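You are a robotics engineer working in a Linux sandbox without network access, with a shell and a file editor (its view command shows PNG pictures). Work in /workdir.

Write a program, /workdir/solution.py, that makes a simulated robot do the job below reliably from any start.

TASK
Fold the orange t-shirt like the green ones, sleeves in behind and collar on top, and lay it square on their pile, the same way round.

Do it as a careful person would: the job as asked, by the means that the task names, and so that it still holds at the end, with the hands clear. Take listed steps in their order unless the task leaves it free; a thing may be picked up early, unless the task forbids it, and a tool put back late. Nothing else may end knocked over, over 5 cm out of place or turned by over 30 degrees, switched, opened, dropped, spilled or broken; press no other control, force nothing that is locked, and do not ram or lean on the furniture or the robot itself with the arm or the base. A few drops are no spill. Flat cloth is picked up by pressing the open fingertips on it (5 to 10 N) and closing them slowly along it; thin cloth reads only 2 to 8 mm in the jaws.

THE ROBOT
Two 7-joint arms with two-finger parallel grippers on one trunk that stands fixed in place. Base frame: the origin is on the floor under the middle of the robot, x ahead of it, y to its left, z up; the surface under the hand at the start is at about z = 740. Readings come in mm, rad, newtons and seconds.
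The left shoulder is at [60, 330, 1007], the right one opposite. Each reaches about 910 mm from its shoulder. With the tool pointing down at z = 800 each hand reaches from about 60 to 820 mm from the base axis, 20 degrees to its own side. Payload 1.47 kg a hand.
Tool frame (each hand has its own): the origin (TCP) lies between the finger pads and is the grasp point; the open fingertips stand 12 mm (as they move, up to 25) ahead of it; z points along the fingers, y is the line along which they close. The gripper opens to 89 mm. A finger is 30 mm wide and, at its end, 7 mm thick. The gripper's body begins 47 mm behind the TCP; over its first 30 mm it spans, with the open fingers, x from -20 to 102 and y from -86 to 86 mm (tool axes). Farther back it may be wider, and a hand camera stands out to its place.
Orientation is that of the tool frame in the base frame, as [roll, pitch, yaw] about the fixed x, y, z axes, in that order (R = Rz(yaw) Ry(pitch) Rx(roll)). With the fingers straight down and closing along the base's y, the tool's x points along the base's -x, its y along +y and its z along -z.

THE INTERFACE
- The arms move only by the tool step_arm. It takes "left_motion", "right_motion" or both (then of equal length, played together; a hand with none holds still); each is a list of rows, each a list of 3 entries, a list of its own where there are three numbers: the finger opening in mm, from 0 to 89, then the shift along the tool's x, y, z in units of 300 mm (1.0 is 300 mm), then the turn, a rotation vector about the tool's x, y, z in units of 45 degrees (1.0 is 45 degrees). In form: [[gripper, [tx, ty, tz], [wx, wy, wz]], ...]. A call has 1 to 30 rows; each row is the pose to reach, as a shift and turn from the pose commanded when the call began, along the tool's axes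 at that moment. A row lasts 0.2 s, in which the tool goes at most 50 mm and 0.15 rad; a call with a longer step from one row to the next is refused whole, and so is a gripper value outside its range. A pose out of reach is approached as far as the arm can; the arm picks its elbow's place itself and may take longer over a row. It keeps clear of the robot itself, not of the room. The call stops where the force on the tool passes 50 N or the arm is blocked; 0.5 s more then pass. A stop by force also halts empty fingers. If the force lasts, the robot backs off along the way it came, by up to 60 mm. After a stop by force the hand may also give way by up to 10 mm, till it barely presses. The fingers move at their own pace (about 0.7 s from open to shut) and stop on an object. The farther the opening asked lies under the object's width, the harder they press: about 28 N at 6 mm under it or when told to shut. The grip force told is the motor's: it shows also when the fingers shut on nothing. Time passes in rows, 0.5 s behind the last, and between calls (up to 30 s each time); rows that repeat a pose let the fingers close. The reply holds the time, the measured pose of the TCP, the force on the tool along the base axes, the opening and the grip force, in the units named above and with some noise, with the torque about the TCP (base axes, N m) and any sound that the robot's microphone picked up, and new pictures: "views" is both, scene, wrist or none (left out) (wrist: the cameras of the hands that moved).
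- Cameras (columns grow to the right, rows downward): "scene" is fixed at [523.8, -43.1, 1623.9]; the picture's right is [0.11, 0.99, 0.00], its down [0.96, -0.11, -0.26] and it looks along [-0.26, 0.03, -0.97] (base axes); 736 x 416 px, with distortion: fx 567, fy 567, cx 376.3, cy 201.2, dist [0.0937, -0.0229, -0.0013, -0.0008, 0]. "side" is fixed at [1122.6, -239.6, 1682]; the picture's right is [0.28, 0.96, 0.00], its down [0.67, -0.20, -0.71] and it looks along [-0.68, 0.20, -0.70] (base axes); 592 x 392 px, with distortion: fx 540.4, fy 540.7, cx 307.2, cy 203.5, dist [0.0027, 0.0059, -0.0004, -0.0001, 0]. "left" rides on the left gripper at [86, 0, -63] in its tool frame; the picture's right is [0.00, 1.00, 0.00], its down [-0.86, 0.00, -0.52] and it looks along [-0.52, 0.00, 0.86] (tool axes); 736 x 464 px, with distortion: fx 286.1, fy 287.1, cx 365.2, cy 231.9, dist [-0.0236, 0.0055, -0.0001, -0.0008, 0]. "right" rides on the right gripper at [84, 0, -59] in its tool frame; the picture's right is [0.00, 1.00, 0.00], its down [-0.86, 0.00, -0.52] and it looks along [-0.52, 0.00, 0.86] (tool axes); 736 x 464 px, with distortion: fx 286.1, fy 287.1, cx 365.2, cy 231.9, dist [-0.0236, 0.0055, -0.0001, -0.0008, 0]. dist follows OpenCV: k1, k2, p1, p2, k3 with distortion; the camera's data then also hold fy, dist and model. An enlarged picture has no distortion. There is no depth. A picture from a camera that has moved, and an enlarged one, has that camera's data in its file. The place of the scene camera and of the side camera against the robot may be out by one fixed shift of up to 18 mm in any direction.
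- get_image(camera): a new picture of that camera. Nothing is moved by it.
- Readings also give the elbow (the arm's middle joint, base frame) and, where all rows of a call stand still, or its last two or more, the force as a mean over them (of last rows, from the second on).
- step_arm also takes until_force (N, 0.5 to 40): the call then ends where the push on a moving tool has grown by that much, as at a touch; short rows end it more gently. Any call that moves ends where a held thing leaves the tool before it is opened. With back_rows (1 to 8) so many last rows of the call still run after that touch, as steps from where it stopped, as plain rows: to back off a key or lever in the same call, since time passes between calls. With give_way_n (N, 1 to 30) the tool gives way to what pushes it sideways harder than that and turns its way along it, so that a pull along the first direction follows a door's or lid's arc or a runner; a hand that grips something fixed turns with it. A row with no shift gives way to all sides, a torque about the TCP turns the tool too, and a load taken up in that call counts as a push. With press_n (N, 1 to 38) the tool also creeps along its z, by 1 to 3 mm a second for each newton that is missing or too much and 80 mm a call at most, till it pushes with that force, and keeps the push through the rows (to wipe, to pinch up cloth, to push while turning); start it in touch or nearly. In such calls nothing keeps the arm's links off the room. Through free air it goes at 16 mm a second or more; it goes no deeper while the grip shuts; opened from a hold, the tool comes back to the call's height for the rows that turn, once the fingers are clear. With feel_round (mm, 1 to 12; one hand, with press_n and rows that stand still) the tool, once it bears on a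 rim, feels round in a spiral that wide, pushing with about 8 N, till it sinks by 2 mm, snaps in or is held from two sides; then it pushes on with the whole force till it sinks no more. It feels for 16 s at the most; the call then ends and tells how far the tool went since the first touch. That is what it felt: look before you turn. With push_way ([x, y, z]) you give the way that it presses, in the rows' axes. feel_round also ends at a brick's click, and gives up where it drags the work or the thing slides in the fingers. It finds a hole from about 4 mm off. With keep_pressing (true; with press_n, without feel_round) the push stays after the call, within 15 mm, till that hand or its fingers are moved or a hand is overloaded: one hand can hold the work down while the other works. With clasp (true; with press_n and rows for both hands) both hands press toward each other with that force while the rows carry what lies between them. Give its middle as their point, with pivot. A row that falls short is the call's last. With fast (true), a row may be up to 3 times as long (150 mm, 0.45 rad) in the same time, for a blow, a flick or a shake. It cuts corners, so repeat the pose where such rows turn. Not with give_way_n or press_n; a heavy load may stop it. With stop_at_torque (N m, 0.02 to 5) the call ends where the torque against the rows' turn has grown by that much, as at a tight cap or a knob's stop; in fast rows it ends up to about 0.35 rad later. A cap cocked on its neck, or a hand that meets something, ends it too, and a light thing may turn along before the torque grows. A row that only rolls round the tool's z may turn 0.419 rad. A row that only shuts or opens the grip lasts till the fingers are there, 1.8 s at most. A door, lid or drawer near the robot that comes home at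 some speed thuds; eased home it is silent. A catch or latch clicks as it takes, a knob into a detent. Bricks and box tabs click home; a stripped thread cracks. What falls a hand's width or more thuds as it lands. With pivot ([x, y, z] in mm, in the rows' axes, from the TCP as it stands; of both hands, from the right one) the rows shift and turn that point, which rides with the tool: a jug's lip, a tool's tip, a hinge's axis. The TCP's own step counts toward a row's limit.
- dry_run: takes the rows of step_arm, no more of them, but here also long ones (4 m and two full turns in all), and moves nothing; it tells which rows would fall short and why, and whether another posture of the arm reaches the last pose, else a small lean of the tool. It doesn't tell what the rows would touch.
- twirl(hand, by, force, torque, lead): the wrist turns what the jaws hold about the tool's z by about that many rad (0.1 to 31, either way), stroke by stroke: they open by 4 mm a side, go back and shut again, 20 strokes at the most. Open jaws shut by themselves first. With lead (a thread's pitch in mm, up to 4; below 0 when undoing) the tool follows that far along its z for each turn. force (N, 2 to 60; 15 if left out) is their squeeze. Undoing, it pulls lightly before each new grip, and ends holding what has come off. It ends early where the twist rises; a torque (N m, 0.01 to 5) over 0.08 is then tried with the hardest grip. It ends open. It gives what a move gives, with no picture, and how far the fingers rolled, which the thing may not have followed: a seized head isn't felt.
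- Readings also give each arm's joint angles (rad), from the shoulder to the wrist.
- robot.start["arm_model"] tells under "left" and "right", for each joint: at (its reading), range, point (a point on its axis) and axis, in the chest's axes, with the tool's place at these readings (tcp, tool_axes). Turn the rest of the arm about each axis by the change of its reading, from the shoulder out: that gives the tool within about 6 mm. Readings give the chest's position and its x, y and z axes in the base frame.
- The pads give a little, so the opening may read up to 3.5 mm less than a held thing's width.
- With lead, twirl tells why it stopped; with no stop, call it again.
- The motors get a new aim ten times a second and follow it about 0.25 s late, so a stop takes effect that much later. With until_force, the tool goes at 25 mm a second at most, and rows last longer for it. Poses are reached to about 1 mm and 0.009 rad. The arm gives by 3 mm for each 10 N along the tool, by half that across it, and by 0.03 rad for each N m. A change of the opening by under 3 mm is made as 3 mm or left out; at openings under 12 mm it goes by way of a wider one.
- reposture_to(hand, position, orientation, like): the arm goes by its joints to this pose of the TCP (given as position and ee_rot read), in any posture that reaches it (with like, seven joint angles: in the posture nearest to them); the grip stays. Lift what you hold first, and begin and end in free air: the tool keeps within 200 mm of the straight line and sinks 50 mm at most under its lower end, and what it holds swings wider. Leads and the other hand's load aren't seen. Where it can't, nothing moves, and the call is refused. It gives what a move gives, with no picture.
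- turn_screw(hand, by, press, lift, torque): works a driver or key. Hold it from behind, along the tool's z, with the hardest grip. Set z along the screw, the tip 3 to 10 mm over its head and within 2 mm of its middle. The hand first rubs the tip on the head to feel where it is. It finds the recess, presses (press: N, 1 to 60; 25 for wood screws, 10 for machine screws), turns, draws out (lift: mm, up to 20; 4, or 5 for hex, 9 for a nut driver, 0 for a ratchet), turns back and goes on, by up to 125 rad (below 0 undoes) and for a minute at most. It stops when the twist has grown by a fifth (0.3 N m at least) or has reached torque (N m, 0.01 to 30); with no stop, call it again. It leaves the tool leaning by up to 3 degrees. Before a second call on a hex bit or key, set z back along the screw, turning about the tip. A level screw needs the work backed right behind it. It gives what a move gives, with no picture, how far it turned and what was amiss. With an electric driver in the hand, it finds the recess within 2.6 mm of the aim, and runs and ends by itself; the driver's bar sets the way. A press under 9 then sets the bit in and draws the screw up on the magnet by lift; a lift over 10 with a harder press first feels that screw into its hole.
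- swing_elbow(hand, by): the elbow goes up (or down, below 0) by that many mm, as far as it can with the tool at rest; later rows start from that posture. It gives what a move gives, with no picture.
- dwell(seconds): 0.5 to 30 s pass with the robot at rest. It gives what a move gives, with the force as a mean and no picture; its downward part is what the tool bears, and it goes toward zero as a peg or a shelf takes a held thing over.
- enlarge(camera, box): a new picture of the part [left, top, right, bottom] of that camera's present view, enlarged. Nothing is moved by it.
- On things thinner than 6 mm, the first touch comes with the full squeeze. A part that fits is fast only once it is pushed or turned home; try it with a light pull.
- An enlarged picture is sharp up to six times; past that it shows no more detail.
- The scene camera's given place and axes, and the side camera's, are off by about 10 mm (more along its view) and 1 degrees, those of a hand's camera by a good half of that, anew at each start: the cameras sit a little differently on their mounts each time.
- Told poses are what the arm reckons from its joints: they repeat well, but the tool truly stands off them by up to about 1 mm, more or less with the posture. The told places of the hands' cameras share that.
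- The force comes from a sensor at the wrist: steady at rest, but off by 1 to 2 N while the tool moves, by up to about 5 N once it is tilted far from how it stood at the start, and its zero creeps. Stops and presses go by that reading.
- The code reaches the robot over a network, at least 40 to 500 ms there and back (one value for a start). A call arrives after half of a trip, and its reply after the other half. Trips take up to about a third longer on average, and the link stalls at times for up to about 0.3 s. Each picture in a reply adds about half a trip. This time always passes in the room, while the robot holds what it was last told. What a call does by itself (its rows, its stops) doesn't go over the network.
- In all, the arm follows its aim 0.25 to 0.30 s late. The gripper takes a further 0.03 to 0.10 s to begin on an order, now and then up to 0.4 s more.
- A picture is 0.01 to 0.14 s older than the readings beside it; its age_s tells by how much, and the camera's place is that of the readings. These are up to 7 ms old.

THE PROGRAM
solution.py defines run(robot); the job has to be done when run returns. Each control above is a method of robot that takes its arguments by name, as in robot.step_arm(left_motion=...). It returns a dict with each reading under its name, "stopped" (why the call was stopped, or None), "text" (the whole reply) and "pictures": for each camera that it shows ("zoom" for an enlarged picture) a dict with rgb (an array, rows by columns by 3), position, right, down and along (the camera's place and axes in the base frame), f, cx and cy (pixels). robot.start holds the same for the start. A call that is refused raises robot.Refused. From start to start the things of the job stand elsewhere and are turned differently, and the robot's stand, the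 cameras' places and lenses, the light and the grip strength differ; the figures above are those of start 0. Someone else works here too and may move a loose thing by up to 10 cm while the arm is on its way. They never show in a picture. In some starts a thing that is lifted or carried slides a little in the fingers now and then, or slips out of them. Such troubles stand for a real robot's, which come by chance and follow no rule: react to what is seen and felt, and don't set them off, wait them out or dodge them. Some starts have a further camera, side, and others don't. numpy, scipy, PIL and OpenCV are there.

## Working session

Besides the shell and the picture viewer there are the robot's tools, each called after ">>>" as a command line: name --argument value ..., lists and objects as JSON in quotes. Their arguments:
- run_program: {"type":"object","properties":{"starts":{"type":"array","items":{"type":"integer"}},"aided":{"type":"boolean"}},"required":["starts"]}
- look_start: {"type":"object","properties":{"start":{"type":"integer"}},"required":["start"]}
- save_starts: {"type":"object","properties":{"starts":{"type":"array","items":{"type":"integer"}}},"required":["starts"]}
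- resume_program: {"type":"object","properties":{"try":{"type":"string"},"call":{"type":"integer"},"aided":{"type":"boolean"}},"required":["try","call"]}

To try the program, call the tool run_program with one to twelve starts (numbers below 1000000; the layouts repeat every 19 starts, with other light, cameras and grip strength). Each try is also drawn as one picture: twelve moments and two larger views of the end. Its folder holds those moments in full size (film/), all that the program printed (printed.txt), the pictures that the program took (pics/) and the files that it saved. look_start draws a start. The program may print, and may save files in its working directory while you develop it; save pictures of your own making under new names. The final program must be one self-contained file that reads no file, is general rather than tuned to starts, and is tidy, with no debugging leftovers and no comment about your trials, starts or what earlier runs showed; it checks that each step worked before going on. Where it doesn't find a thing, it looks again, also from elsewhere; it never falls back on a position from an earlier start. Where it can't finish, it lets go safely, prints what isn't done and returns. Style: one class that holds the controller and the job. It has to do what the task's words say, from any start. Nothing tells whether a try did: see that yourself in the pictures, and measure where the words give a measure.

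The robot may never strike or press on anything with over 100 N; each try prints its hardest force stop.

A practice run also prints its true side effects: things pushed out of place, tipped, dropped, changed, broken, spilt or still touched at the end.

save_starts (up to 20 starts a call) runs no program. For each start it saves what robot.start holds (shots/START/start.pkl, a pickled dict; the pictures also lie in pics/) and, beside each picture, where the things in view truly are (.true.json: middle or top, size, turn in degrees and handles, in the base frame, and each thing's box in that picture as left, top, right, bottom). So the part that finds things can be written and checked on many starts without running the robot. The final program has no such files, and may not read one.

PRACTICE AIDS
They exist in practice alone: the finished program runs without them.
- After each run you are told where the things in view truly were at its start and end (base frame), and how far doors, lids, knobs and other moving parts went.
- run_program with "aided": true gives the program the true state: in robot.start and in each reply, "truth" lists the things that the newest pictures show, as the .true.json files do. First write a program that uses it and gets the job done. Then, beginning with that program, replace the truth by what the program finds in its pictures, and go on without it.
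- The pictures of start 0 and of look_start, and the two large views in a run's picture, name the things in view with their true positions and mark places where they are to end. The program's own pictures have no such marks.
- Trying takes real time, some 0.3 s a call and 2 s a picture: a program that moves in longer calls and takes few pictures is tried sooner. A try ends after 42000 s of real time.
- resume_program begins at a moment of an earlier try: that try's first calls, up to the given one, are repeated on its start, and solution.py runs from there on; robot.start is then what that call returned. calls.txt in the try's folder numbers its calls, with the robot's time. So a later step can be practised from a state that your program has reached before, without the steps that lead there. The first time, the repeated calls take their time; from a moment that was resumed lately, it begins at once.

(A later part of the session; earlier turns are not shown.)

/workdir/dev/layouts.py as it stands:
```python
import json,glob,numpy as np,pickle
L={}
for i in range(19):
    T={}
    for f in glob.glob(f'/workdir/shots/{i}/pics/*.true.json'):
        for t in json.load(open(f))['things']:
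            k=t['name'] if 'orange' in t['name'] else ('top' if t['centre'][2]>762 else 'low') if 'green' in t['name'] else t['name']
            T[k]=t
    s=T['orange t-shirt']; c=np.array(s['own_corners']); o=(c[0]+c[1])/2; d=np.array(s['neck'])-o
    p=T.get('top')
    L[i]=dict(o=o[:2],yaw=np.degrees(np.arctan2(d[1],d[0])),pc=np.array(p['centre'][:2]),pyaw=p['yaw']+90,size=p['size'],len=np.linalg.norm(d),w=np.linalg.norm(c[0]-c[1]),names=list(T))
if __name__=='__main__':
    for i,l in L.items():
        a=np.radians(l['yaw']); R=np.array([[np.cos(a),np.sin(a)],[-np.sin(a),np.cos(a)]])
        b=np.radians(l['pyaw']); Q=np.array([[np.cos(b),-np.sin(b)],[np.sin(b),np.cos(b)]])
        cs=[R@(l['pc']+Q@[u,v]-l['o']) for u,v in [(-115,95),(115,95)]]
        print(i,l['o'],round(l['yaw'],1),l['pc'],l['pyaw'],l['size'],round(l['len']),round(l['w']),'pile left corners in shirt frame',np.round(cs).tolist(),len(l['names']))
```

View /workdir/runs/028_start70325/film.png

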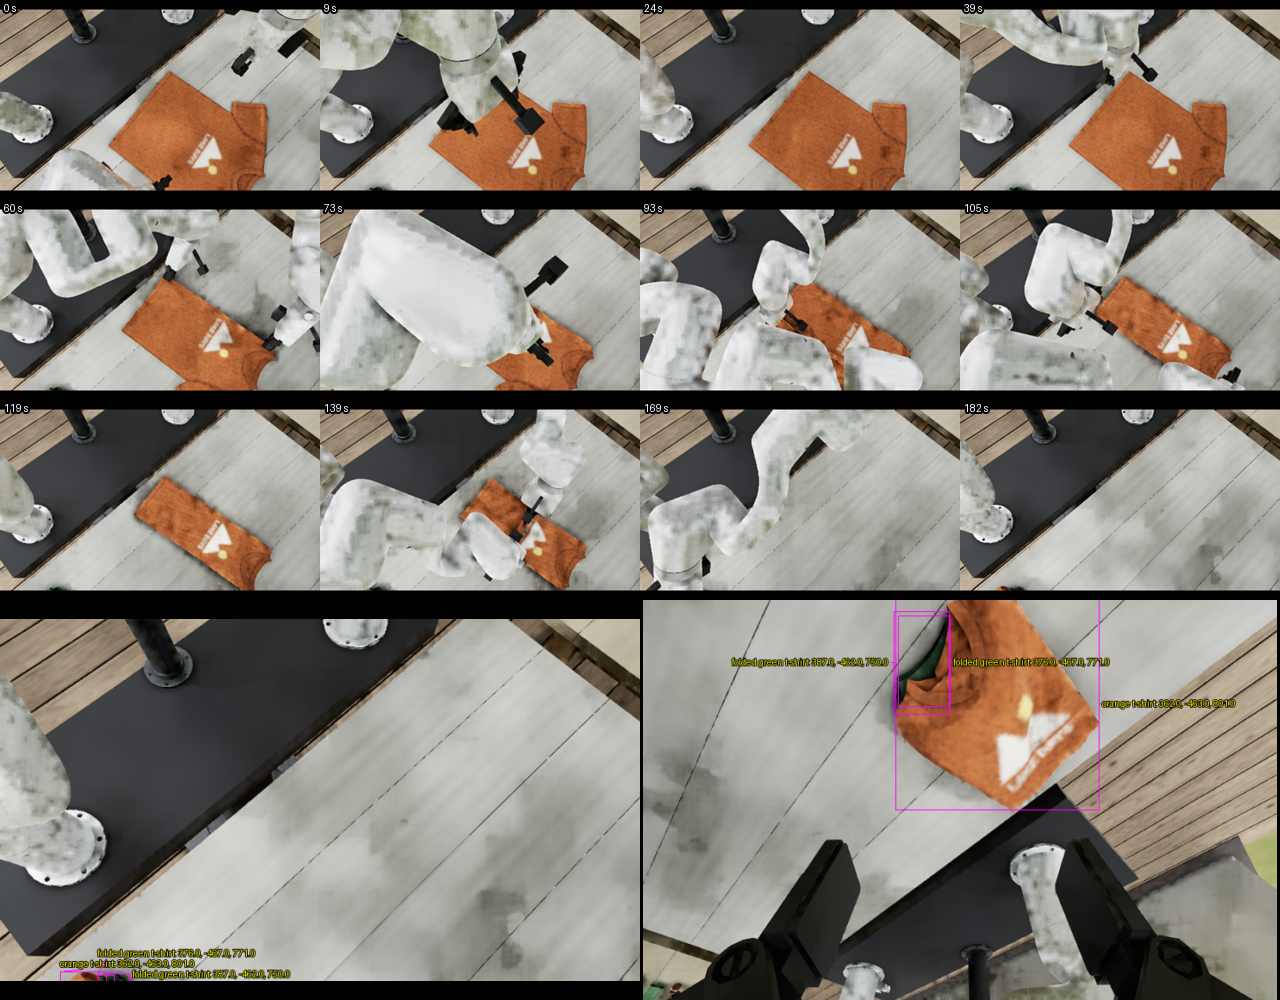

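View /workdir/runs/028_start70325/pics/101_right.png

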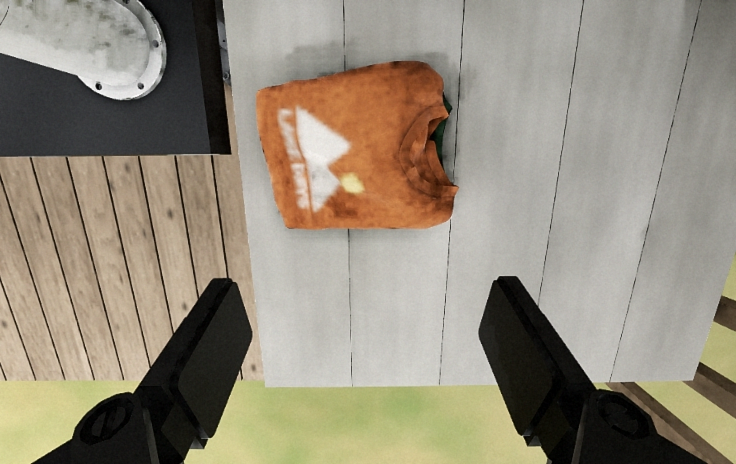

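>>> run_program --starts '[80009,80010,80011,80012,80013,80014,80015,80016,80017,80018,80019,80020]' --aided false

```text
start 80009: the program ran to its end; ended at 243 s after 107 calls; force stops 0; side effects: none; picture: runs/029_start80009/film.png
truly, at the start (base frame, mm): orange t-shirt middle [495.0, -47.0, 742.0], its own corners (two of the hem, then the upper outer ends) [[257.0, 111.0, 742.0], [270.0, -222.0, 742.0], [620.0, -294.0, 743.0], [600.0, 210.0, 743.0]], the middle of its top edge [698.0, -39.0, 742.0], 100% lying open; folded green t-shirt middle [347.0, -464.0, 771.0], turned -89.0 degrees; folded green t-shirt middle [357.0, -460.0, 750.0], turned -92.0 degrees
truly, at the end (base frame, mm): orange t-shirt middle [336.0, -463.0, 796.0], its own corners (two of the hem, then the upper outer ends) [[424.0, -436.0, 784.0], [406.0, -567.0, 795.0], [401.0, -436.0, 801.0], [394.0, -485.0, 786.0]], the middle of its top edge [450.0, -454.0, 783.0], 28% lying open; folded green t-shirt middle [347.0, -464.0, 771.0], turned -89.0 degrees; folded green t-shirt middle [357.0, -460.0, 750.0], turned -92.0 degrees
Stopped: something sticks out at a side of the shirt. Not done: lay it square on the pile.

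start 80010: the program ran to its end; ended at 186 s after 77 calls; force stops 0; side effects: none; picture: runs/029_start80010/film.png
truly, at the start (base frame, mm): orange t-shirt middle [507.0, 124.0, 742.0], its own corners (two of the hem, then the upper outer ends) [[257.0, 261.0, 742.0], [297.0, -69.0, 742.0], [651.0, -113.0, 743.0], [589.0, 388.0, 743.0]], the middle of its top edge [708.0, 149.0, 742.0], 100% lying open; folded green t-shirt middle [430.0, -374.0, 771.0], turned -109.0 degrees; folded green t-shirt middle [439.0, -372.0, 750.0], turned -111.0 degrees
truly, at the end (base frame, mm): orange t-shirt middle [421.0, -371.0, 799.0], its own corners (two of the hem, then the upper outer ends) [[500.0, -370.0, 788.0], [483.0, -429.0, 784.0], [460.0, -415.0, 809.0], [468.0, -389.0, 799.0]], the middle of its top edge [536.0, -398.0, 783.0], 28% lying open; folded green t-shirt middle [430.0, -374.0, 771.0], turned -109.0 degrees; folded green t-shirt middle [439.0, -372.0, 750.0], turned -111.0 degrees
The orange shirt lies folded on the pile.

start 80011: the program ran to its end; ended at 181 s after 82 calls; force stops 0; side effects: none; picture: runs/029_start80011/film.png
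truly, at the start (base frame, mm): orange t-shirt middle [498.0, 31.0, 742.0], its own corners (two of the hem, then the upper outer ends) [[285.0, 220.0, 742.0], [250.0, -111.0, 742.0], [586.0, -232.0, 743.0], [638.0, 270.0, 743.0]], the middle of its top edge [700.0, 9.0, 742.0], 100% lying open; folded green t-shirt middle [386.0, -438.0, 771.0], turned -79.0 degrees; folded green t-shirt middle [397.0, -426.0, 750.0], turned -81.0 degrees
truly, at the end (base frame, mm): orange t-shirt middle [374.0, -436.0, 798.0], its own corners (two of the hem, then the upper outer ends) [[453.0, -477.0, 796.0], [459.0, -472.0, 783.0], [409.0, -445.0, 802.0], [475.0, -451.0, 783.0]], the middle of its top edge [482.0, -414.0, 784.0], 26% lying open; folded green t-shirt middle [386.0, -438.0, 771.0], turned -79.0 degrees; folded green t-shirt middle [397.0, -426.0, 750.0], turned -81.0 degrees
The orange shirt lies folded on the pile.

start 80012: the program ran to its end; ended at 187 s after 77 calls; force stops 0; side effects: none; picture: runs/029_start80012/film.png
truly, at the start (base frame, mm): orange t-shirt middle [460.0, -63.0, 742.0], its own corners (two of the hem, then the upper outer ends) [[222.0, 94.0, 742.0], [236.0, -239.0, 742.0], [586.0, -310.0, 743.0], [564.0, 195.0, 743.0]], the middle of its top edge [663.0, -54.0, 742.0], 100% lying open; folded green t-shirt middle [417.0, -433.0, 771.0], turned -109.0 degrees; folded green t-shirt middle [426.0, -431.0, 750.0], turned -112.0 degrees
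truly, at the end (base frame, mm): orange t-shirt middle [409.0, -429.0, 799.0], its own corners (two of the hem, then the upper outer ends) [[487.0, -426.0, 787.0], [481.0, -487.0, 783.0], [481.0, -404.0, 810.0], [448.0, -460.0, 792.0]], the middle of its top edge [516.0, -467.0, 783.0], 28% lying open; folded green t-shirt middle [417.0, -433.0, 771.0], turned -109.0 degrees; folded green t-shirt middle [426.0, -431.0, 750.0], turned -112.0 degrees
The orange shirt lies folded on the pile.

start 80013: the program ran to its end; ended at 166 s after 77 calls; force stops 0; side effects: none; picture: runs/029_start80013/film.png
truly, at the start (base frame, mm): orange t-shirt middle [478.0, 26.0, 742.0], its own corners (two of the hem, then the upper outer ends) [[229.0, 164.0, 742.0], [268.0, -167.0, 742.0], [622.0, -211.0, 743.0], [562.0, 290.0, 742.0]], the middle of its top edge [680.0, 50.0, 742.0], 100% lying open; folded green t-shirt middle [405.0, -422.0, 771.0], turned -104.0 degrees; folded green t-shirt middle [414.0, -422.0, 750.0], turned -106.0 degrees
truly, at the end (base frame, mm): orange t-shirt middle [395.0, -419.0, 798.0], its own corners (two of the hem, then the upper outer ends) [[474.0, -416.0, 783.0], [467.0, -491.0, 783.0], [459.0, -376.0, 807.0], [444.0, -469.0, 793.0]], the middle of its top edge [506.0, -449.0, 783.0], 27% lying open; folded green t-shirt middle [405.0, -422.0, 771.0], turned -104.0 degrees; folded green t-shirt middle [414.0, -422.0, 750.0], turned -106.0 degrees
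The orange shirt lies folded on the pile.

start 80014: the program ran to its end; ended at 234 s after 103 calls; force stops 0; side effects: none; picture: runs/029_start80014/film.png
truly, at the start (base frame, mm): orange t-shirt middle [469.0, 1.0, 742.0], its own corners (two of the hem, then the upper outer ends) [[222.0, 143.0, 742.0], [256.0, -188.0, 742.0], [609.0, -239.0, 743.0], [558.0, 263.0, 743.0]], the middle of its top edge [671.0, 21.0, 742.0], 100% lying open; folded green t-shirt middle [442.0, -404.0, 771.0], turned -104.0 degrees; folded green t-shirt middle [452.0, -405.0, 750.0], turned -107.0 degrees
truly, at the end (base frame, mm): orange t-shirt middle [433.0, -403.0, 797.0], its own corners (two of the hem, then the upper outer ends) [[514.0, -389.0, 790.0], [468.0, -498.0, 792.0], [507.0, -379.0, 802.0], [478.0, -447.0, 787.0]], the middle of its top edge [546.0, -433.0, 783.0], 28% lying open; folded green t-shirt middle [442.0, -404.0, 771.0], turned -104.0 degrees; folded green t-shirt middle [452.0, -405.0, 750.0], turned -107.0 degrees
The orange shirt lies folded on the pile.

start 80015: the program ran to its end; ended at 197 s after 91 calls; force stops 0; side effects: none; picture: runs/029_start80015/film.png
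truly, at the start (base frame, mm): orange t-shirt middle [481.0, 5.0, 742.0], its own corners (two of the hem, then the upper outer ends) [[224.0, 129.0, 742.0], [282.0, -199.0, 742.0], [638.0, -223.0, 743.0], [549.0, 274.0, 743.0]], the middle of its top edge [681.0, 41.0, 742.0], 100% lying open; folded green t-shirt middle [376.0, -467.0, 771.0], turned -87.0 degrees; folded green t-shirt middle [387.0, -461.0, 750.0], turned -90.0 degrees
truly, at the end (base frame, mm): orange t-shirt middle [369.0, -466.0, 797.0], its own corners (two of the hem, then the upper outer ends) [[438.0, -416.0, 789.0], [463.0, -496.0, 786.0], [440.0, -449.0, 790.0], [438.0, -472.0, 794.0]], the middle of its top edge [483.0, -454.0, 783.0], 28% lying open; folded green t-shirt middle [376.0, -467.0, 771.0], turned -87.0 degrees; folded green t-shirt middle [387.0, -461.0, 750.0], turned -90.0 degrees
The orange shirt lies folded on the pile.

start 80016: the program ran to its end; ended at 165 s after 77 calls; force stops 0; side effects: none; picture: runs/029_start80016/film.png
truly, at the start (base frame, mm): orange t-shirt middle [470.0, 42.0, 742.0], its own corners (two of the hem, then the upper outer ends) [[230.0, 196.0, 742.0], [248.0, -137.0, 742.0], [598.0, -204.0, 743.0], [571.0, 300.0, 743.0]], the middle of its top edge [673.0, 52.0, 742.0], 100% lying open; folded green t-shirt middle [387.0, -375.0, 771.0], turned -80.0 degrees; folded green t-shirt middle [398.0, -363.0, 750.0], turned -83.0 degrees
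truly, at the end (base frame, mm): orange t-shirt middle [377.0, -376.0, 798.0], its own corners (two of the hem, then the upper outer ends) [[423.0, -328.0, 788.0], [469.0, -381.0, 791.0], [420.0, -339.0, 789.0], [453.0, -386.0, 800.0]], the middle of its top edge [490.0, -351.0, 783.0], 28% lying open; folded green t-shirt middle [387.0, -375.0, 771.0], turned -80.0 degrees; folded green t-shirt middle [398.0, -363.0, 750.0], turned -83.0 degrees
The orange shirt lies folded on the pile.

start 80017: the program ran to its end; ended at 189 s after 84 calls; force stops 0; side effects: none; picture: runs/029_start80017/film.png
truly, at the start (base frame, mm): orange t-shirt middle [453.0, 33.0, 742.0], its own corners (two of the hem, then the upper outer ends) [[205.0, 174.0, 742.0], [241.0, -157.0, 742.0], [594.0, -206.0, 743.0], [540.0, 296.0, 743.0]], the middle of its top edge [655.0, 54.0, 742.0], 100% lying open; folded green t-shirt middle [445.0, -377.0, 771.0], turned -116.0 degrees; folded green t-shirt middle [454.0, -373.0, 750.0], turned -118.0 degrees
truly, at the end (base frame, mm): orange t-shirt middle [434.0, -376.0, 799.0], its own corners (two of the hem, then the upper outer ends) [[516.0, -375.0, 783.0], [476.0, -431.0, 783.0], [476.0, -419.0, 809.0], [480.0, -416.0, 810.0]], the middle of its top edge [532.0, -420.0, 785.0], 27% lying open; folded green t-shirt middle [445.0, -377.0, 771.0], turned -116.0 degrees; folded green t-shirt middle [454.0, -373.0, 750.0], turned -118.0 degrees
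The orange shirt lies folded on the pile.

start 80018: the program ran to its end; ended at 191 s after 85 calls; force stops 0; side effects: none; picture: runs/029_start80018/film.png
truly, at the start (base frame, mm): orange t-shirt middle [483.0, 164.0, 742.0], its own corners (two of the hem, then the upper outer ends) [[240.0, 313.0, 742.0], [264.0, -19.0, 742.0], [616.0, -80.0, 743.0], [579.0, 424.0, 743.0]], the middle of its top edge [685.0, 179.0, 742.0], 100% lying open; folded green t-shirt middle [433.0, -343.0, 771.0], turned -109.0 degrees; folded green t-shirt middle [442.0, -341.0, 750.0], turned -111.0 degrees
truly, at the end (base frame, mm): orange t-shirt middle [423.0, -338.0, 798.0], its own corners (two of the hem, then the upper outer ends) [[529.0, -305.0, 793.0], [490.0, -393.0, 783.0], [471.0, -361.0, 811.0], [476.0, -380.0, 805.0]], the middle of its top edge [531.0, -368.0, 783.0], 27% lying open; folded green t-shirt middle [433.0, -343.0, 771.0], turned -109.0 degrees; folded green t-shirt middle [442.0, -341.0, 750.0], turned -111.0 degrees
The orange shirt lies folded on the pile.

start 80019: the program ran to its end; ended at 190 s after 75 calls; force stops 0; side effects: none; picture: runs/029_start80019/film.png
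truly, at the start (base frame, mm): orange t-shirt middle [505.0, 73.0, 742.0], its own corners (two of the hem, then the upper outer ends) [[278.0, 245.0, 742.0], [269.0, -87.0, 742.0], [613.0, -182.0, 743.0], [626.0, 322.0, 743.0]], the middle of its top edge [708.0, 68.0, 742.0], 100% lying open; folded green t-shirt middle [344.0, -434.0, 771.0], turned -91.0 degrees; folded green t-shirt middle [354.0, -432.0, 750.0], turned -93.0 degrees
truly, at the end (base frame, mm): orange t-shirt middle [336.0, -433.0, 795.0], its own corners (two of the hem, then the upper outer ends) [[399.0, -398.0, 787.0], [431.0, -461.0, 783.0], [402.0, -400.0, 788.0], [395.0, -473.0, 803.0]], the middle of its top edge [451.0, -431.0, 783.0], 28% lying open; folded green t-shirt middle [344.0, -434.0, 771.0], turned -91.0 degrees; folded green t-shirt middle [354.0, -432.0, 750.0], turned -93.0 degrees
The orange shirt lies folded on the pile.

start 80020: the program ran to its end; ended at 186 s after 75 calls; force stops 0; side effects: none; picture: runs/029_start80020/film.png
truly, at the start (base frame, mm): orange t-shirt middle [482.0, 44.0, 742.0], its own corners (two of the hem, then the upper outer ends) [[267.0, 230.0, 742.0], [236.0, -101.0, 742.0], [574.0, -218.0, 743.0], [619.0, 285.0, 743.0]], the middle of its top edge [684.0, 25.0, 742.0], 100% lying open; folded green t-shirt middle [400.0, -414.0, 771.0], turned -116.0 degrees; folded green t-shirt middle [408.0, -409.0, 750.0], turned -118.0 degrees
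truly, at the end (base frame, mm): orange t-shirt middle [391.0, -413.0, 796.0], its own corners (two of the hem, then the upper outer ends) [[482.0, -411.0, 792.0], [454.0, -492.0, 784.0], [448.0, -424.0, 795.0], [454.0, -445.0, 793.0]], the middle of its top edge [497.0, -456.0, 783.0], 29% lying open; folded green t-shirt middle [400.0, -414.0, 771.0], turned -116.0 degrees; folded green t-shirt middle [408.0, -409.0, 750.0], turned -118.0 degrees
The orange shirt lies folded on the pile.
```

```bash
cd /workdir/dev; python3 verify.py 029; cat ../runs/029_start80009/printed.txt
```

```text
029_start80009 size 203x228 edges near -1 far -0 left 3 right 12 stick 7 15 collar 5 w98 Stopped: something sticks out at a side of the shirt. Not do
029_start80010 size 190x231 edges near -1 far 3 left 6 right -5 stick 9 6 collar 7 w101 The orange shirt lies folded on the pile.
029_start80011 size 186x231 edges near -2 far 5 left -4 right 1 stick 4 14 collar 3 w95 The orange shirt lies folded on the pile.
029_start80012 size 188x228 edges near -1 far 0 left 2 right -4 stick 8 2 collar -3 w99 The orange shirt lies folded on the pile.
029_start80013 size 187x229 edges near 0 far -1 left 2 right -4 stick 9 4 collar -6 w101 The orange shirt lies folded on the pile.
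029_start80014 size 196x232 edges near 0 far 3 left -2 right 9 stick 7 14 collar -5 w102 The orange shirt lies folded on the pile.
029_start80015 size 193x233 edges near -1 far 4 left 3 right 1 stick 5 8 collar 2 w99 The orange shirt lies folded on the pile.
029_start80016 size 193x232 edges near 0 far 3 left 5 right -1 stick 7 6 collar 5 w101 The orange shirt lies folded on the pile.
029_start80017 size 181x225 edges near 1 far -5 left -5 right -3 stick 7 4 collar -3 w90 The orange shirt lies folded on the pile.
029_start80018 size 181x231 edges near 2 far -0 left -2 right -7 stick 4 3 collar 7 w93 The orange shirt lies folded on the pile.
029_start80019 size 195x225 edges near -4 far 0 left 4 right 2 stick 6 7 collar -1 w103 The orange shirt lies folded on the pile.
029_start80020 size 199x227 edges near -1 far -0 left 3 right 7 stick 7 5 collar 1 w101 The orange shirt lies folded on the pile.
Stopped: something sticks out at a side of the shirt. Not done: lay it square on the pile.
```

View /workdir/viz/a.png

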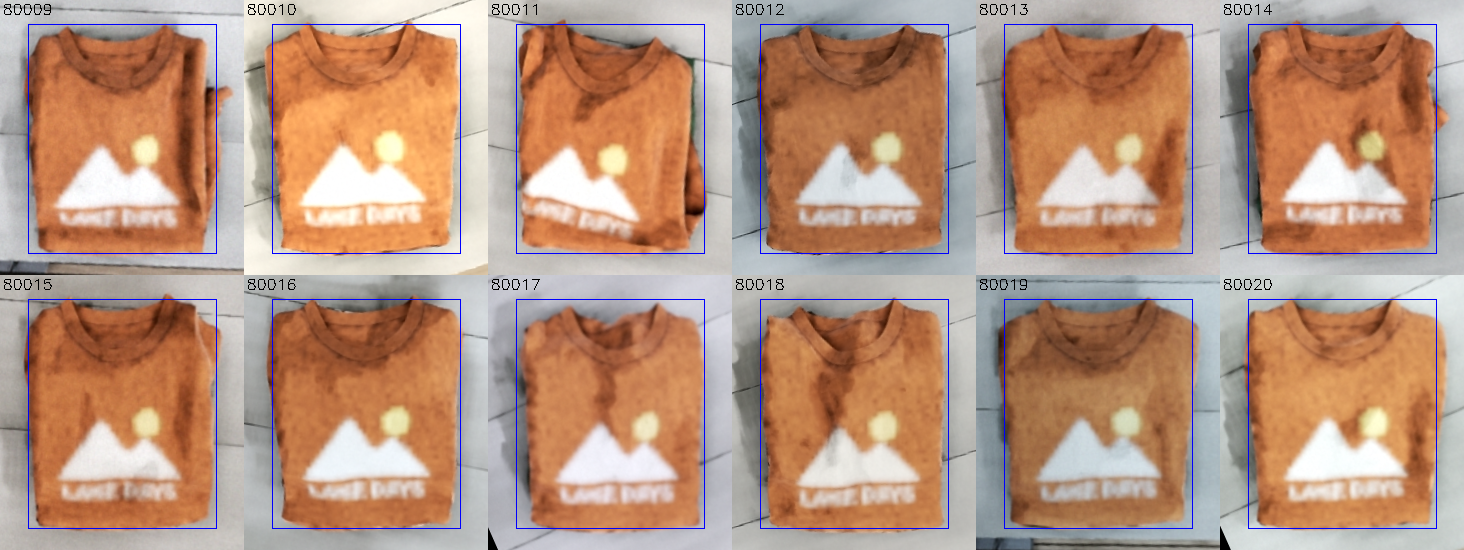

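```bash
cd /workdir/dev; cat pats.py; cat mk.sh; cat t8.py; ls; for s in 80009 80011 80014; do ls ../runs/029_start$s/pics | grep png | tr '\n' ' '; echo; done
```

```text
from off4 import *
import cv2
from layouts import L
rows=[]
for d in sys.argv[1:]:
    d='/workdir/runs/'+d
    s=ShirtFolder(R); s.pile_top=781.; C=[rect.load(f) for f in sorted(glob.glob(d+'/pics/*_right.png'))]
    l=L[int(d.split('start')[-1])%19]
    near=[c for c in C if np.linalg.norm(c['position'][:2]-l['pc'])<45 and c['position'][2]>1050]
    G=[w for w in (s.view('right','green',c) for c in near) if w['whole'] and w['area']>30000]
    s.pile,s.pile_length,s.pile_width=s.square_up(s.on_plane(G[-1],771),l['pyaw']); t=[]
    for c in near:
        w=s.view('right','orange',c)
        if w['area']<30000 or np.linalg.norm(w['middle']-l['pc'])>60: continue
        o=to_frame(s.pile,s.on_plane(w,799))
        print(d[-5:],' '.join('%.0f/%.0f'%(q.max(),q.min()) for q in (o[np.abs(o[:,0]-u)<6,1] for u in (25,60,100,140,170,195))),[np.round(s.bulge(o,k)).tolist() for k in (1,-1)])
        b=rect.top(c,799,s.pile[:2],s.pile[2],(-25,250),(-125,125),1,grid=False); cv2.rectangle(b,(125-94,250-226),(125+94,250+3),(255,0,0),1); t.append(b)
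    rows+=t[:-1]
cv2.imwrite('/workdir/viz/a.png',np.hstack(rows[:7]))
#!/bin/bash
cd /workdir; cat dev/main.py dev/trace.py "$@" > solution.py; python3 -m py_compile solution.py
def run(robot):
    k = start_number() // 1900 % 8
    s = traced(ShirtFolder(Spy(robot))); log('== variant', k)
    if k in (3, 4):
        ho = s.holds; once = []
        def holds(hand, least=EMPTY):
            if least > 2 and hand == ('left', 'right')[k - 3] and not once:
                once.append(1); log('== END first pinch', s.state['left_gripper_width'], s.state['right_gripper_width']); return False
            return ho(hand, least)
        s.holds = holds
    s.run()
    portrait(s)
__pycache__
clear.py
col.py
common.py
e1.py
e2.py
e3.py
e4.py
ends.sh
hems.py
kin.py
layouts.py
lib.py
m.py
main.py
main_018.py
main_022.py
main_023.py
main_027.py
main_old.py
mk.sh
off1.py
off2.py
off3.py
off4.py
off5.py
off6.py
off7.py
pats.py
pinches.py
plan.py
queue.txt
reach.py
rect.py
short.py
st2.py
sum.sh
t1.py
t2.py
t3.py
t4.py
t5.py
t6.py
t7.py
t8.py
tops.py
trace.py
verify.py
000_left.png 000_right.png 000_scene.png 000_side.png 002_scene.png 003_right.png 005_right.png 008_right.png 010_right.png 011_scene.png 012_right.png 015_right.png 017_right.png 026_right.png 030_right.png 046_right.png 048_right.png 052_right.png 068_right.png 070_right.png 073_right.png 077_right.png 086_left.png 096_right.png 104_right.png 113_right.png 121_right.png 129_right.png 130_right.png 
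000_left.png 000_right.png 000_scene.png 000_side.png 002_scene.png 003_right.png 005_right.png 008_right.png 010_right.png 011_scene.png 012_right.png 015_right.png 023_right.png 027_right.png 043_right.png 045_right.png 049_right.png 065_right.png 067_right.png 070_right.png 074_right.png 083_left.png 093_right.png 101_right.png 102_right.png 
000_left.png 000_right.png 000_scene.png 000_side.png 002_scene.png 003_right.png 005_right.png 008_right.png 010_right.png 011_scene.png 012_right.png 015_right.png 024_right.png 028_right.png 043_right.png 045_right.png 049_right.png 065_right.png 067_right.png 070_right.png 074_right.png 083_left.png 093_right.png 101_right.png 110_right.png 118_right.png 126_right.png 127_right.png 
```

```bash
cd /workdir/dev; cat off4.py; cat rect.py; cat short.py | head -60; cut -c1-220 ../runs/029_start80011/calls.txt | tail -45
```

```text
import sys,glob,re,pickle; sys.path.insert(0,'/workdir/dev')
import rect, numpy as np
from main import *
def nums(s): return [float(x) for x in re.findall(r'-?\d+\.?\d*(?:e-?\d+)?',s.replace('float64',''))]
class R: start=pickle.load(open('/workdir/shots/11405/start.pkl','rb'))
def folder(d):
    s=ShirtFolder(R); T=open(d+'/trace.txt').read().split('\n')
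    m=np.array(nums([l for l in T if 'mount' in l][-1])); s.mount=np.r_[np.radians(m[:3]),m[3:]]
    p=nums([l for l in T if l.startswith('   pile ')][-1]); s.pile=np.array(p[:3]); s.pile_length,s.pile_width,s.pile_top=p[3:6]
    return s
def tops(d,s):
    out=[]
    for f in sorted(glob.glob(d+'/pics/*_right.png'))[13:]:
        c=rect.load(f)
        if c['position'][2]>1100 and np.linalg.norm(to_frame(s.pile,c['position'][:2])-[s.pile_length/2,0])<100: out.append((f,c))
    return out
if __name__=='__main__':
  for r in sys.argv[1:]:
    for d in sorted(glob.glob(f'/workdir/runs/{r}_start*')):
        try: s=folder(d)
        except Exception as e: continue
        t=tops(d,s)
        if not t: continue
        f,c=t[-1]; w=s.view('right','orange',c)
        if w['area']<8000: continue
        o=to_frame(s.pile,s.on_plane(w,s.pile_top+18)); u,v=o.T
        mid=(v.max()+v.min())/2
        h=[o[np.argmax(np.where(side*(v-mid)>15,u,-99))] for side in (1,-1)]
        dip=u[(np.abs(v-(h[0][1]+h[1][1])/2)<8)&(u>100)].max()
        g=s.view('right','green',c); b=to_frame(s.pile,s.on_plane(g,s.pile_top-10))
        un=np.max(np.r_[o.min(0)-b,b-o.max(0)],initial=0)
        print(d[14:],'horns',np.round(h).astype(int).tolist(),'du %.0f mid %.0f gap %.0f dip %.0f'%(h[0][0]-h[1][0],(h[0][1]+h[1][1])/2-mid,h[0][1]-h[1][1],u.max()-dip),'green',len(b),round(un))
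import numpy as np,cv2,json,pickle
def load(png):
    c=json.load(open(png[:-4]+'.json')); c={k:(np.array(v) if isinstance(v,list) else v) for k,v in c.items()}
    c['rgb']=cv2.imread(png)[...,::-1].copy(); return c
def project(c,P):
    d=np.asarray(P,float)-c['position']; z=d@c['along']; zz=np.where(z>1,z,np.nan)
    x=d@c['right']/zz; y=d@c['down']/zz
    k1,k2,p1,p2,k3=c.get('dist',np.zeros(5)); r2=x*x+y*y; f=1+k1*r2+k2*r2**2+k3*r2**3
    xd=x*f+2*p1*x*y+p2*(r2+2*x*x); yd=y*f+p1*(r2+2*y*y)+2*p2*x*y
    bad=r2>3
    return np.where(bad,np.nan,c['cx']+c['f']*xd),np.where(bad,np.nan,c['cy']+c.get('fy',c['f'])*yd)
def top(c,z,o,yaw,ur,vr,s=1.,grid=True):
    """picture with +u up, +v left"""
    u=np.arange(ur[1],ur[0],-1/s); v=np.arange(vr[1],vr[0],-1/s); U,V=np.meshgrid(u,v,indexing='ij')
    a=np.radians(yaw); P=np.stack([o[0]+U*np.cos(a)-V*np.sin(a),o[1]+U*np.sin(a)+V*np.cos(a),U*0+z],-1)
    px,py=project(c,P); im=cv2.remap(c['rgb'],np.nan_to_num(px,nan=-9).astype('f4'),np.nan_to_num(py,nan=-9).astype('f4'),cv2.INTER_LINEAR)[...,::-1].copy()
    if grid:
        g=im.copy()
        for k in range(-1000,1000,50):
            r=int((ur[1]-k)*s); q=int((vr[1]-k)*s)
            cv2.line(g,(0,r),(9999,r),(255,0,0),1); cv2.line(g,(q,0),(q,9999),(255,0,0),1)
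            cv2.putText(im,str(k),(2,r-2),0,0.4,(255,0,0),1);cv2.putText(im,str(k),(q+2,12),0,0.4,(255,0,0),1)
        im=cv2.addWeighted(im,.75,g,.25,0)
    return im
import sys,glob,re
ds=sorted(glob.glob(f'/workdir/runs/{sys.argv[1]}_start*'),key=lambda d:int(d.split('start')[-1]))
for d in ds:
    T=open(d+'/trace.txt').read().split('\n'); n=int(d.split('start')[-1])
    g=lambda k:[l[len(k)+4:] for l in T if l.startswith('== '+k)]
    print('#',n,'L',n%19,*g('variant'),*[re.sub(r'np.float64|[()]','',x)[:10] for x in g('first_fold')],'pinch',*[x.replace(' ','/') for x in g('pinch')],'mv',*[x.split(' ',1)[1].replace('None ','') for x in g('has_moved')],'tilt',''.join(re.sub(r'[^\d,-]|(?<=\.)0','',x.split(' ',1)[1])+' ' for x in g('tilt')))
    print('   S',g('shirt')[-1])
    for l in T:
        if '!!' in l and 'force on the tool changed' not in l or 'REFUSED' in l or 'FAILED' in l or l.startswith(('== END','== pat')): print('  ',l.strip()[:190])
38 79.7 s reposture_to
39 79.9 s get_image
40 82.4 s step_arm
41 91.0 s step_arm
42 95.0 s step_arm
43 98.3 s step_arm
44 99.4 s step_arm
45 101.1 s step_arm
46 102.6 s step_arm
47 104.0 s step_arm
48 106.5 s reposture_to
49 110.2 s reposture_to
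50 110.3 s get_image
51 113.3 s reposture_to
52 113.5 s get_image
53 117.6 s reposture_to
54 117.8 s get_image
55 122.9 s reposture_to
56 124.7 s reposture_to
57 124.9 s get_image
58 126.5 s step_arm
59 127.5 s step_arm
60 135.8 s step_arm
61 137.1 s step_arm
62 140.3 s step_arm
63 144.4 s step_arm
64 144.5 s get_image
65 146.5 s step_arm
66 150.8 s step_arm
67 152.8 s step_arm
68 155.6 s step_arm
69 156.8 s step_arm
70 159.4 s reposture_to
71 163.2 s reposture_to
72 163.3 s get_image
73 165.3 s reposture_to
74 166.9 s step_arm
75 169.5 s step_arm
76 172.1 s step_arm
77 173.3 s step_arm
78 175.2 s reposture_to
79 175.4 s get_image
80 175.6 s get_image
81 176.6 s reposture_to
82 180.5 s reposture_to
```

```bash
cd /workdir/dev; python3 pats.py 029_start80009; cp ../viz/a.png ../viz/p1.png; python3 pats.py 029_start80011 029_start80014; cp ../viz/a.png ../viz/p2.png; python3 - <<'E'
import cv2,numpy as np
a,b=cv2.imread('/workdir/viz/p1.png'),cv2.imread('/workdir/viz/p2.png')
w=max(a.shape[1],b.shape[1]); pad=lambda i:np.pad(i,((0,0),(0,w-i.shape[1]),(0,0)))
cv2.imwrite('/workdir/viz/b.png',np.vstack([pad(a),pad(b)]))
rows=[]
for s,ns in ((80009,('070_right','077_right','086_left')),(80011,('067_right','074_right','083_left')),(80014,('067_right','074_right','083_left'))):
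    rows.append(np.hstack([cv2.resize(cv2.imread(f'/workdir/runs/029_start{s}/pics/{n}.png'),None,fx=.7,fy=.7) for n in ns]))
cv2.imwrite('/workdir/viz/c.png',np.vstack(rows))
E
cat trace.py
```

```text
80009 89/-88 94/-99 100/-110 106/-117 109/-114 107/-92 [[164.0, 109.0, 101.0], [153.0, 118.0, 102.0]]
80009 89/-88 93/-99 97/-110 96/-116 103/-114 101/-92 [[167.0, 103.0, 96.0], [153.0, 116.0, 103.0]]
80009 90/-89 93/-98 96/-103 96/-116 103/-117 101/-89 [[165.0, 103.0, 96.0], [169.0, 117.0, 100.0]]
80009 89/-87 94/-98 97/-103 96/-104 103/-110 101/-88 [[167.0, 103.0, 96.0], [166.0, 110.0, 98.0]]
80009 89/-88 93/-97 97/-103 95/-102 103/-113 101/-85 [[170.0, 103.0, 96.0], [169.0, 113.0, 97.0]]
80009 89/-88 93/-97 97/-103 95/-102 103/-113 100/-85 [[169.0, 103.0, 96.0], [169.0, 113.0, 97.0]]
80011 91/-89 -11/-98 97/-90 100/-80 106/-80 109/-79 [[208.0, 109.0, 94.0], [49.0, 98.0, 83.0]]
80011 91/-90 -12/-99 95/-91 91/-81 93/-82 94/-82 [[112.0, 95.0, 90.0], [54.0, 99.0, 83.0]]
80011 91/-90 -13/-99 94/-90 91/-81 93/-82 94/-82 [[117.0, 95.0, 90.0], [55.0, 99.0, 83.0]]
80014 81/-88 84/-93 89/-95 97/-107 102/-95 98/-94 [[168.0, 102.0, 89.0], [131.0, 108.0, 94.0]]
80014 82/-88 84/-92 87/-96 91/-108 93/-95 89/-95 [[166.0, 93.0, 87.0], [134.0, 108.0, 94.0]]
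80014 81/-88 83/-91 87/-92 90/-106 94/-86 90/-92 [[169.0, 94.0, 86.0], [135.0, 106.0, 91.0]]
80014 81/-88 84/-91 88/-92 91/-105 93/-88 89/-92 [[161.0, 93.0, 87.0], [136.0, 105.0, 91.0]]
80014 81/-88 84/-91 87/-91 90/-105 94/-87 90/-91 [[165.0, 94.0, 87.0], [134.0, 105.0, 90.0]]
80014 81/-88 84/-91 88/-90 90/-104 94/-87 89/-91 [[165.0, 94.0, 87.0], [132.0, 104.0, 90.0]]

import time, os, builtins
np.set_printoptions(precision=1, suppress=True, linewidth=220)
def log(*a):
    with open('trace.txt', 'a') as f: builtins.print(*a, file=f)
class Spy:
    def __init__(s, robot): s.r = robot; s.t0 = time.time(); s.truth = {}; s.n = 0; s.start = robot.start; s.Refused = robot.Refused
    def __getattr__(s, k):
        f = getattr(s.r, k)
        def g(**kw):
            try: r = f(**kw)
            except s.r.Refused as e:
                log('   REFUSED', k, e); raise
            s.n += 1
            for t in (r.get('truth') or []):
                s.truth[t['name'][:6] + ('' if 'orange' in t['name'] else str(t['centre'][2] > 765))] = t
            if 'left_position' in r:
                log(f"  {s.n:3d} {k[:6]} t={r['clock']} real={time.time()-s.t0:.0f}", *[f"| {h[0]} {np.round(r[h+'_position']).astype(int)} F{np.round(r[h+'_contact_force']).astype(int)} w{r[h+'_gripper_width']} g{r[h+'_gripper_force']:.0f} q{np.array(r[h+'_joint angles'])}" for h in SIDE])
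                for l in r['text'].split('\n'):
                    if not l.startswith(('left_', 'right_', 'clock', 'chest')) and 'joints allow' not in l: log('     !!', s.n, l)
            return r
        return g
def prof(p, us):
    out = []
    for u in us:
        q = p[np.abs(p[:, 0] - u) < 6, 1]
        out.append(f"{q.max():.0f}/{q.min():.0f}" if len(q) else "-")
    return ' '.join(out) + f' u {p[:, 0].min():.0f}..{p[:, 0].max():.0f}'
def traced(s):
    for name in ('survey_shirt', 'survey_pile', 'fold_line', 'first_fold', 'fold_side', 'relocate', 'stack', 'measure_stacked', 'calibrate', 'register', 'easiest', 'has_moved', 'pinch', 'carry', 'pat', 'hover', 'move', 'travel'):
        def wrap(f, name=name):
            def g(*a, **k):
                r = f(*a, **k)
                if name in ('move', 'travel', 'carry', 'hover', 'pinch', 'fold_side', 'stack'):
                    if not r and 'until_force' not in k: log('== FAILED', name, s.robot.n)
                    if name == 'pinch': log('== pinch', s.state['left_gripper_width'], s.state['right_gripper_width'])
                elif name == 'easiest':
                    if np.size(r) > 1: log('== tilt', a[0], r)
                elif name == 'pat': log('== pat', a)
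                elif name == 'has_moved':
                    seen = s.on_plane(s.last_view, a[4]); seen = to_frame(a[2], seen[np.linalg.norm(seen - s.pose(a[0])[0][:2], axis=1) < 330])
                    log('== has_moved', a[1], r, len(seen), round(np.mean(cKDTree(a[3]).query(seen)[0] < 10), 2) if len(seen) else '')
                elif name not in ('measure_stacked', 'survey_pile', 'relocate', 'survey_shirt'): log('==', name, r)
                if name == 'calibrate': log('   mount', np.degrees(s.mount[:3]), s.mount[3:])
                if name == 'survey_pile': log('   pile', s.pile, round(s.pile_length, 1), round(s.pile_width, 1), round(s.pile_top, 1))
                if name in ('survey_shirt', 'relocate', 'measure_stacked'):
                    t = s.robot.truth.get('orange'); end = name == 'measure_stacked'; fr = s.pile if end else s.shirt
                    txt = prof(r, (25, 60, 100, 140, 170, 195)) if end else prof(s.outline, (20, 200, 340, 400))
                    if t: txt += ' own ' + '|'.join(f'{u:.0f},{v:.0f}' for u, v in to_frame(fr, np.array(t['own_corners'])[:, :2])) + f" neck {to_frame(fr, t['neck'][:2]).round()} top {t['top_z']:.0f}"
                    log('== END' if end else '== shirt', fr.round() if not end else '', txt)
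                return r
            return g
        setattr(s, name, wrap(getattr(s, name)))
    view = s.view
    def keep(*a, **k):
        s.last_view = view(*a, **k); return s.last_view
    s.view = keep
    return s
def portrait(s):
    s.travel('right', hand_pose(s.pile, 115, -230, s.pile_top + 90, 90, 28)); s.robot.get_image(camera='right')
    s.travel('right', hand_pose(s.pile, 265, 0, s.pile_top + 130, 180, 0, -5)); s.robot.get_image(camera='right')
def start_number():
    import re
    return int(re.findall(r'start(\d+)', os.getcwd())[-1])
```

View /workdir/viz/b.png

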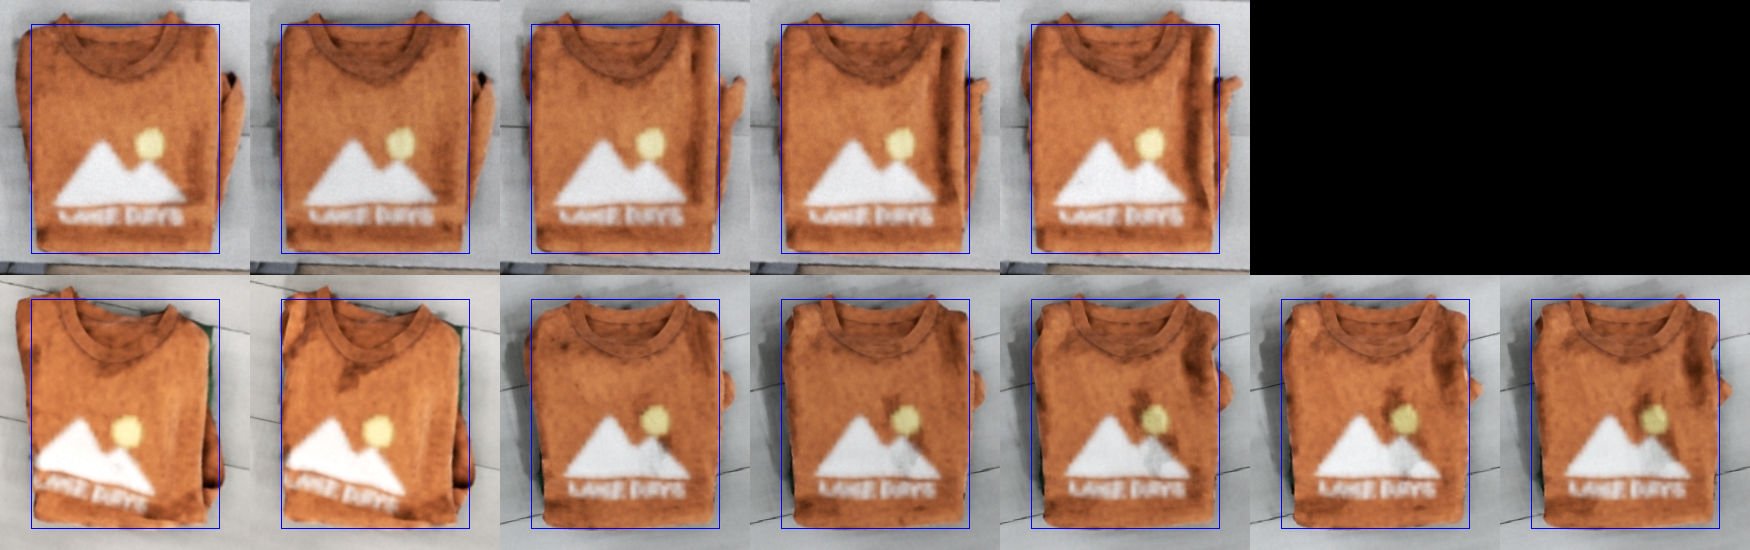

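View /workdir/viz/c.png

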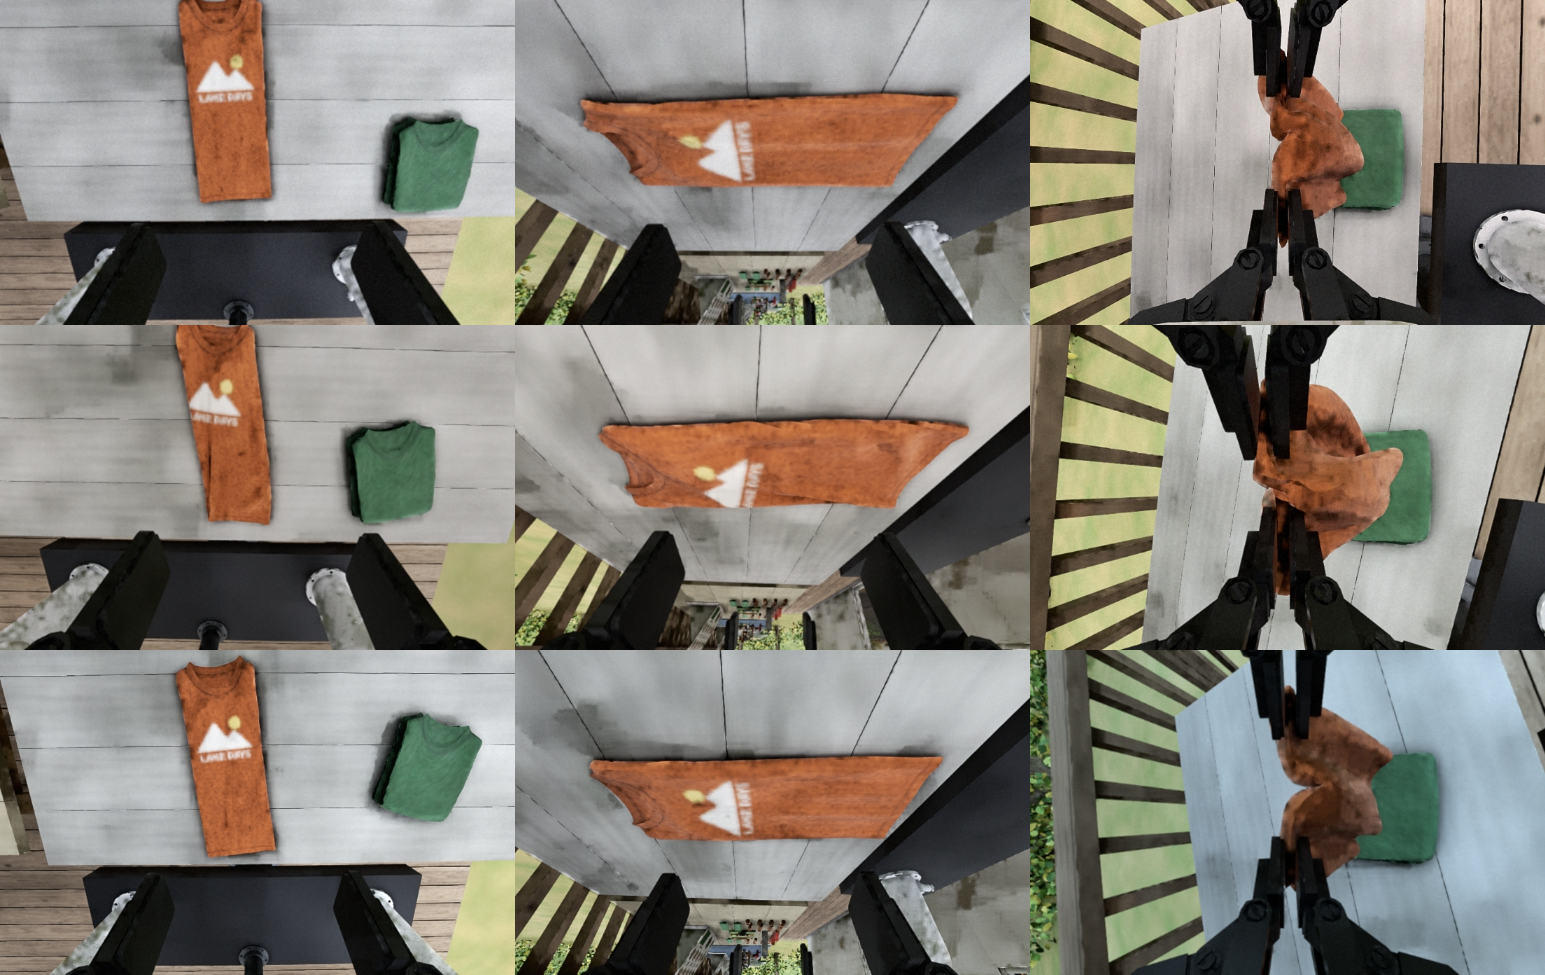

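```bash
cd /workdir/dev; python3 - <<'E'
import cv2,numpy as np,glob
d='/workdir/runs/029_start80011/'
ns=['005_right','008_right','027_right','043_right','045_right','049_right','065_right','067_right','074_right']
im=[cv2.resize(cv2.imread(d+f'pics/{n}.png'),None,fx=.75,fy=.75) for n in ns]
cv2.imwrite('/workdir/viz/c.png',np.vstack([np.hstack(im[i:i+3]) for i in (0,3,6)]))
E
cat ../runs/029_start80011/calls.txt | head -50 | tr '\n' ';'
```

```text
1 3.3 s reposture_to;2 3.4 s get_image;3 3.6 s get_image;4 6.3 s reposture_to;5 6.5 s get_image;6 9.6 s reposture_to;7 9.8 s get_image;8 11.8 s reposture_to;9 12.0 s get_image;10 12.5 s get_image;11 12.7 s get_image;12 18.2 s reposture_to;13 18.3 s get_image;14 20.2 s reposture_to;15 21.3 s step_arm;16 26.0 s step_arm;17 27.5 s step_arm;18 29.0 s step_arm;19 30.8 s reposture_to;20 31.0 s get_image;21 35.2 s reposture_to;22 38.3 s reposture_to;23 38.5 s get_image;24 41.0 s step_arm;25 49.7 s step_arm;26 54.3 s step_arm;27 58.4 s step_arm;28 59.5 s step_arm;29 60.9 s step_arm;30 63.1 s step_arm;31 65.4 s step_arm;32 68.9 s reposture_to;33 71.9 s reposture_to;34 72.0 s get_image;35 75.2 s reposture_to;36 75.4 s get_image;37 77.1 s reposture_to;38 79.7 s reposture_to;39 79.9 s get_image;40 82.4 s step_arm;41 91.0 s step_arm;42 95.0 s step_arm;43 98.3 s step_arm;44 99.4 s step_arm;45 101.1 s step_arm;46 102.6 s step_arm;47 104.0 s step_arm;48 106.5 s reposture_to;49 110.2 s reposture_to;50 110.3 s get_image;
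```

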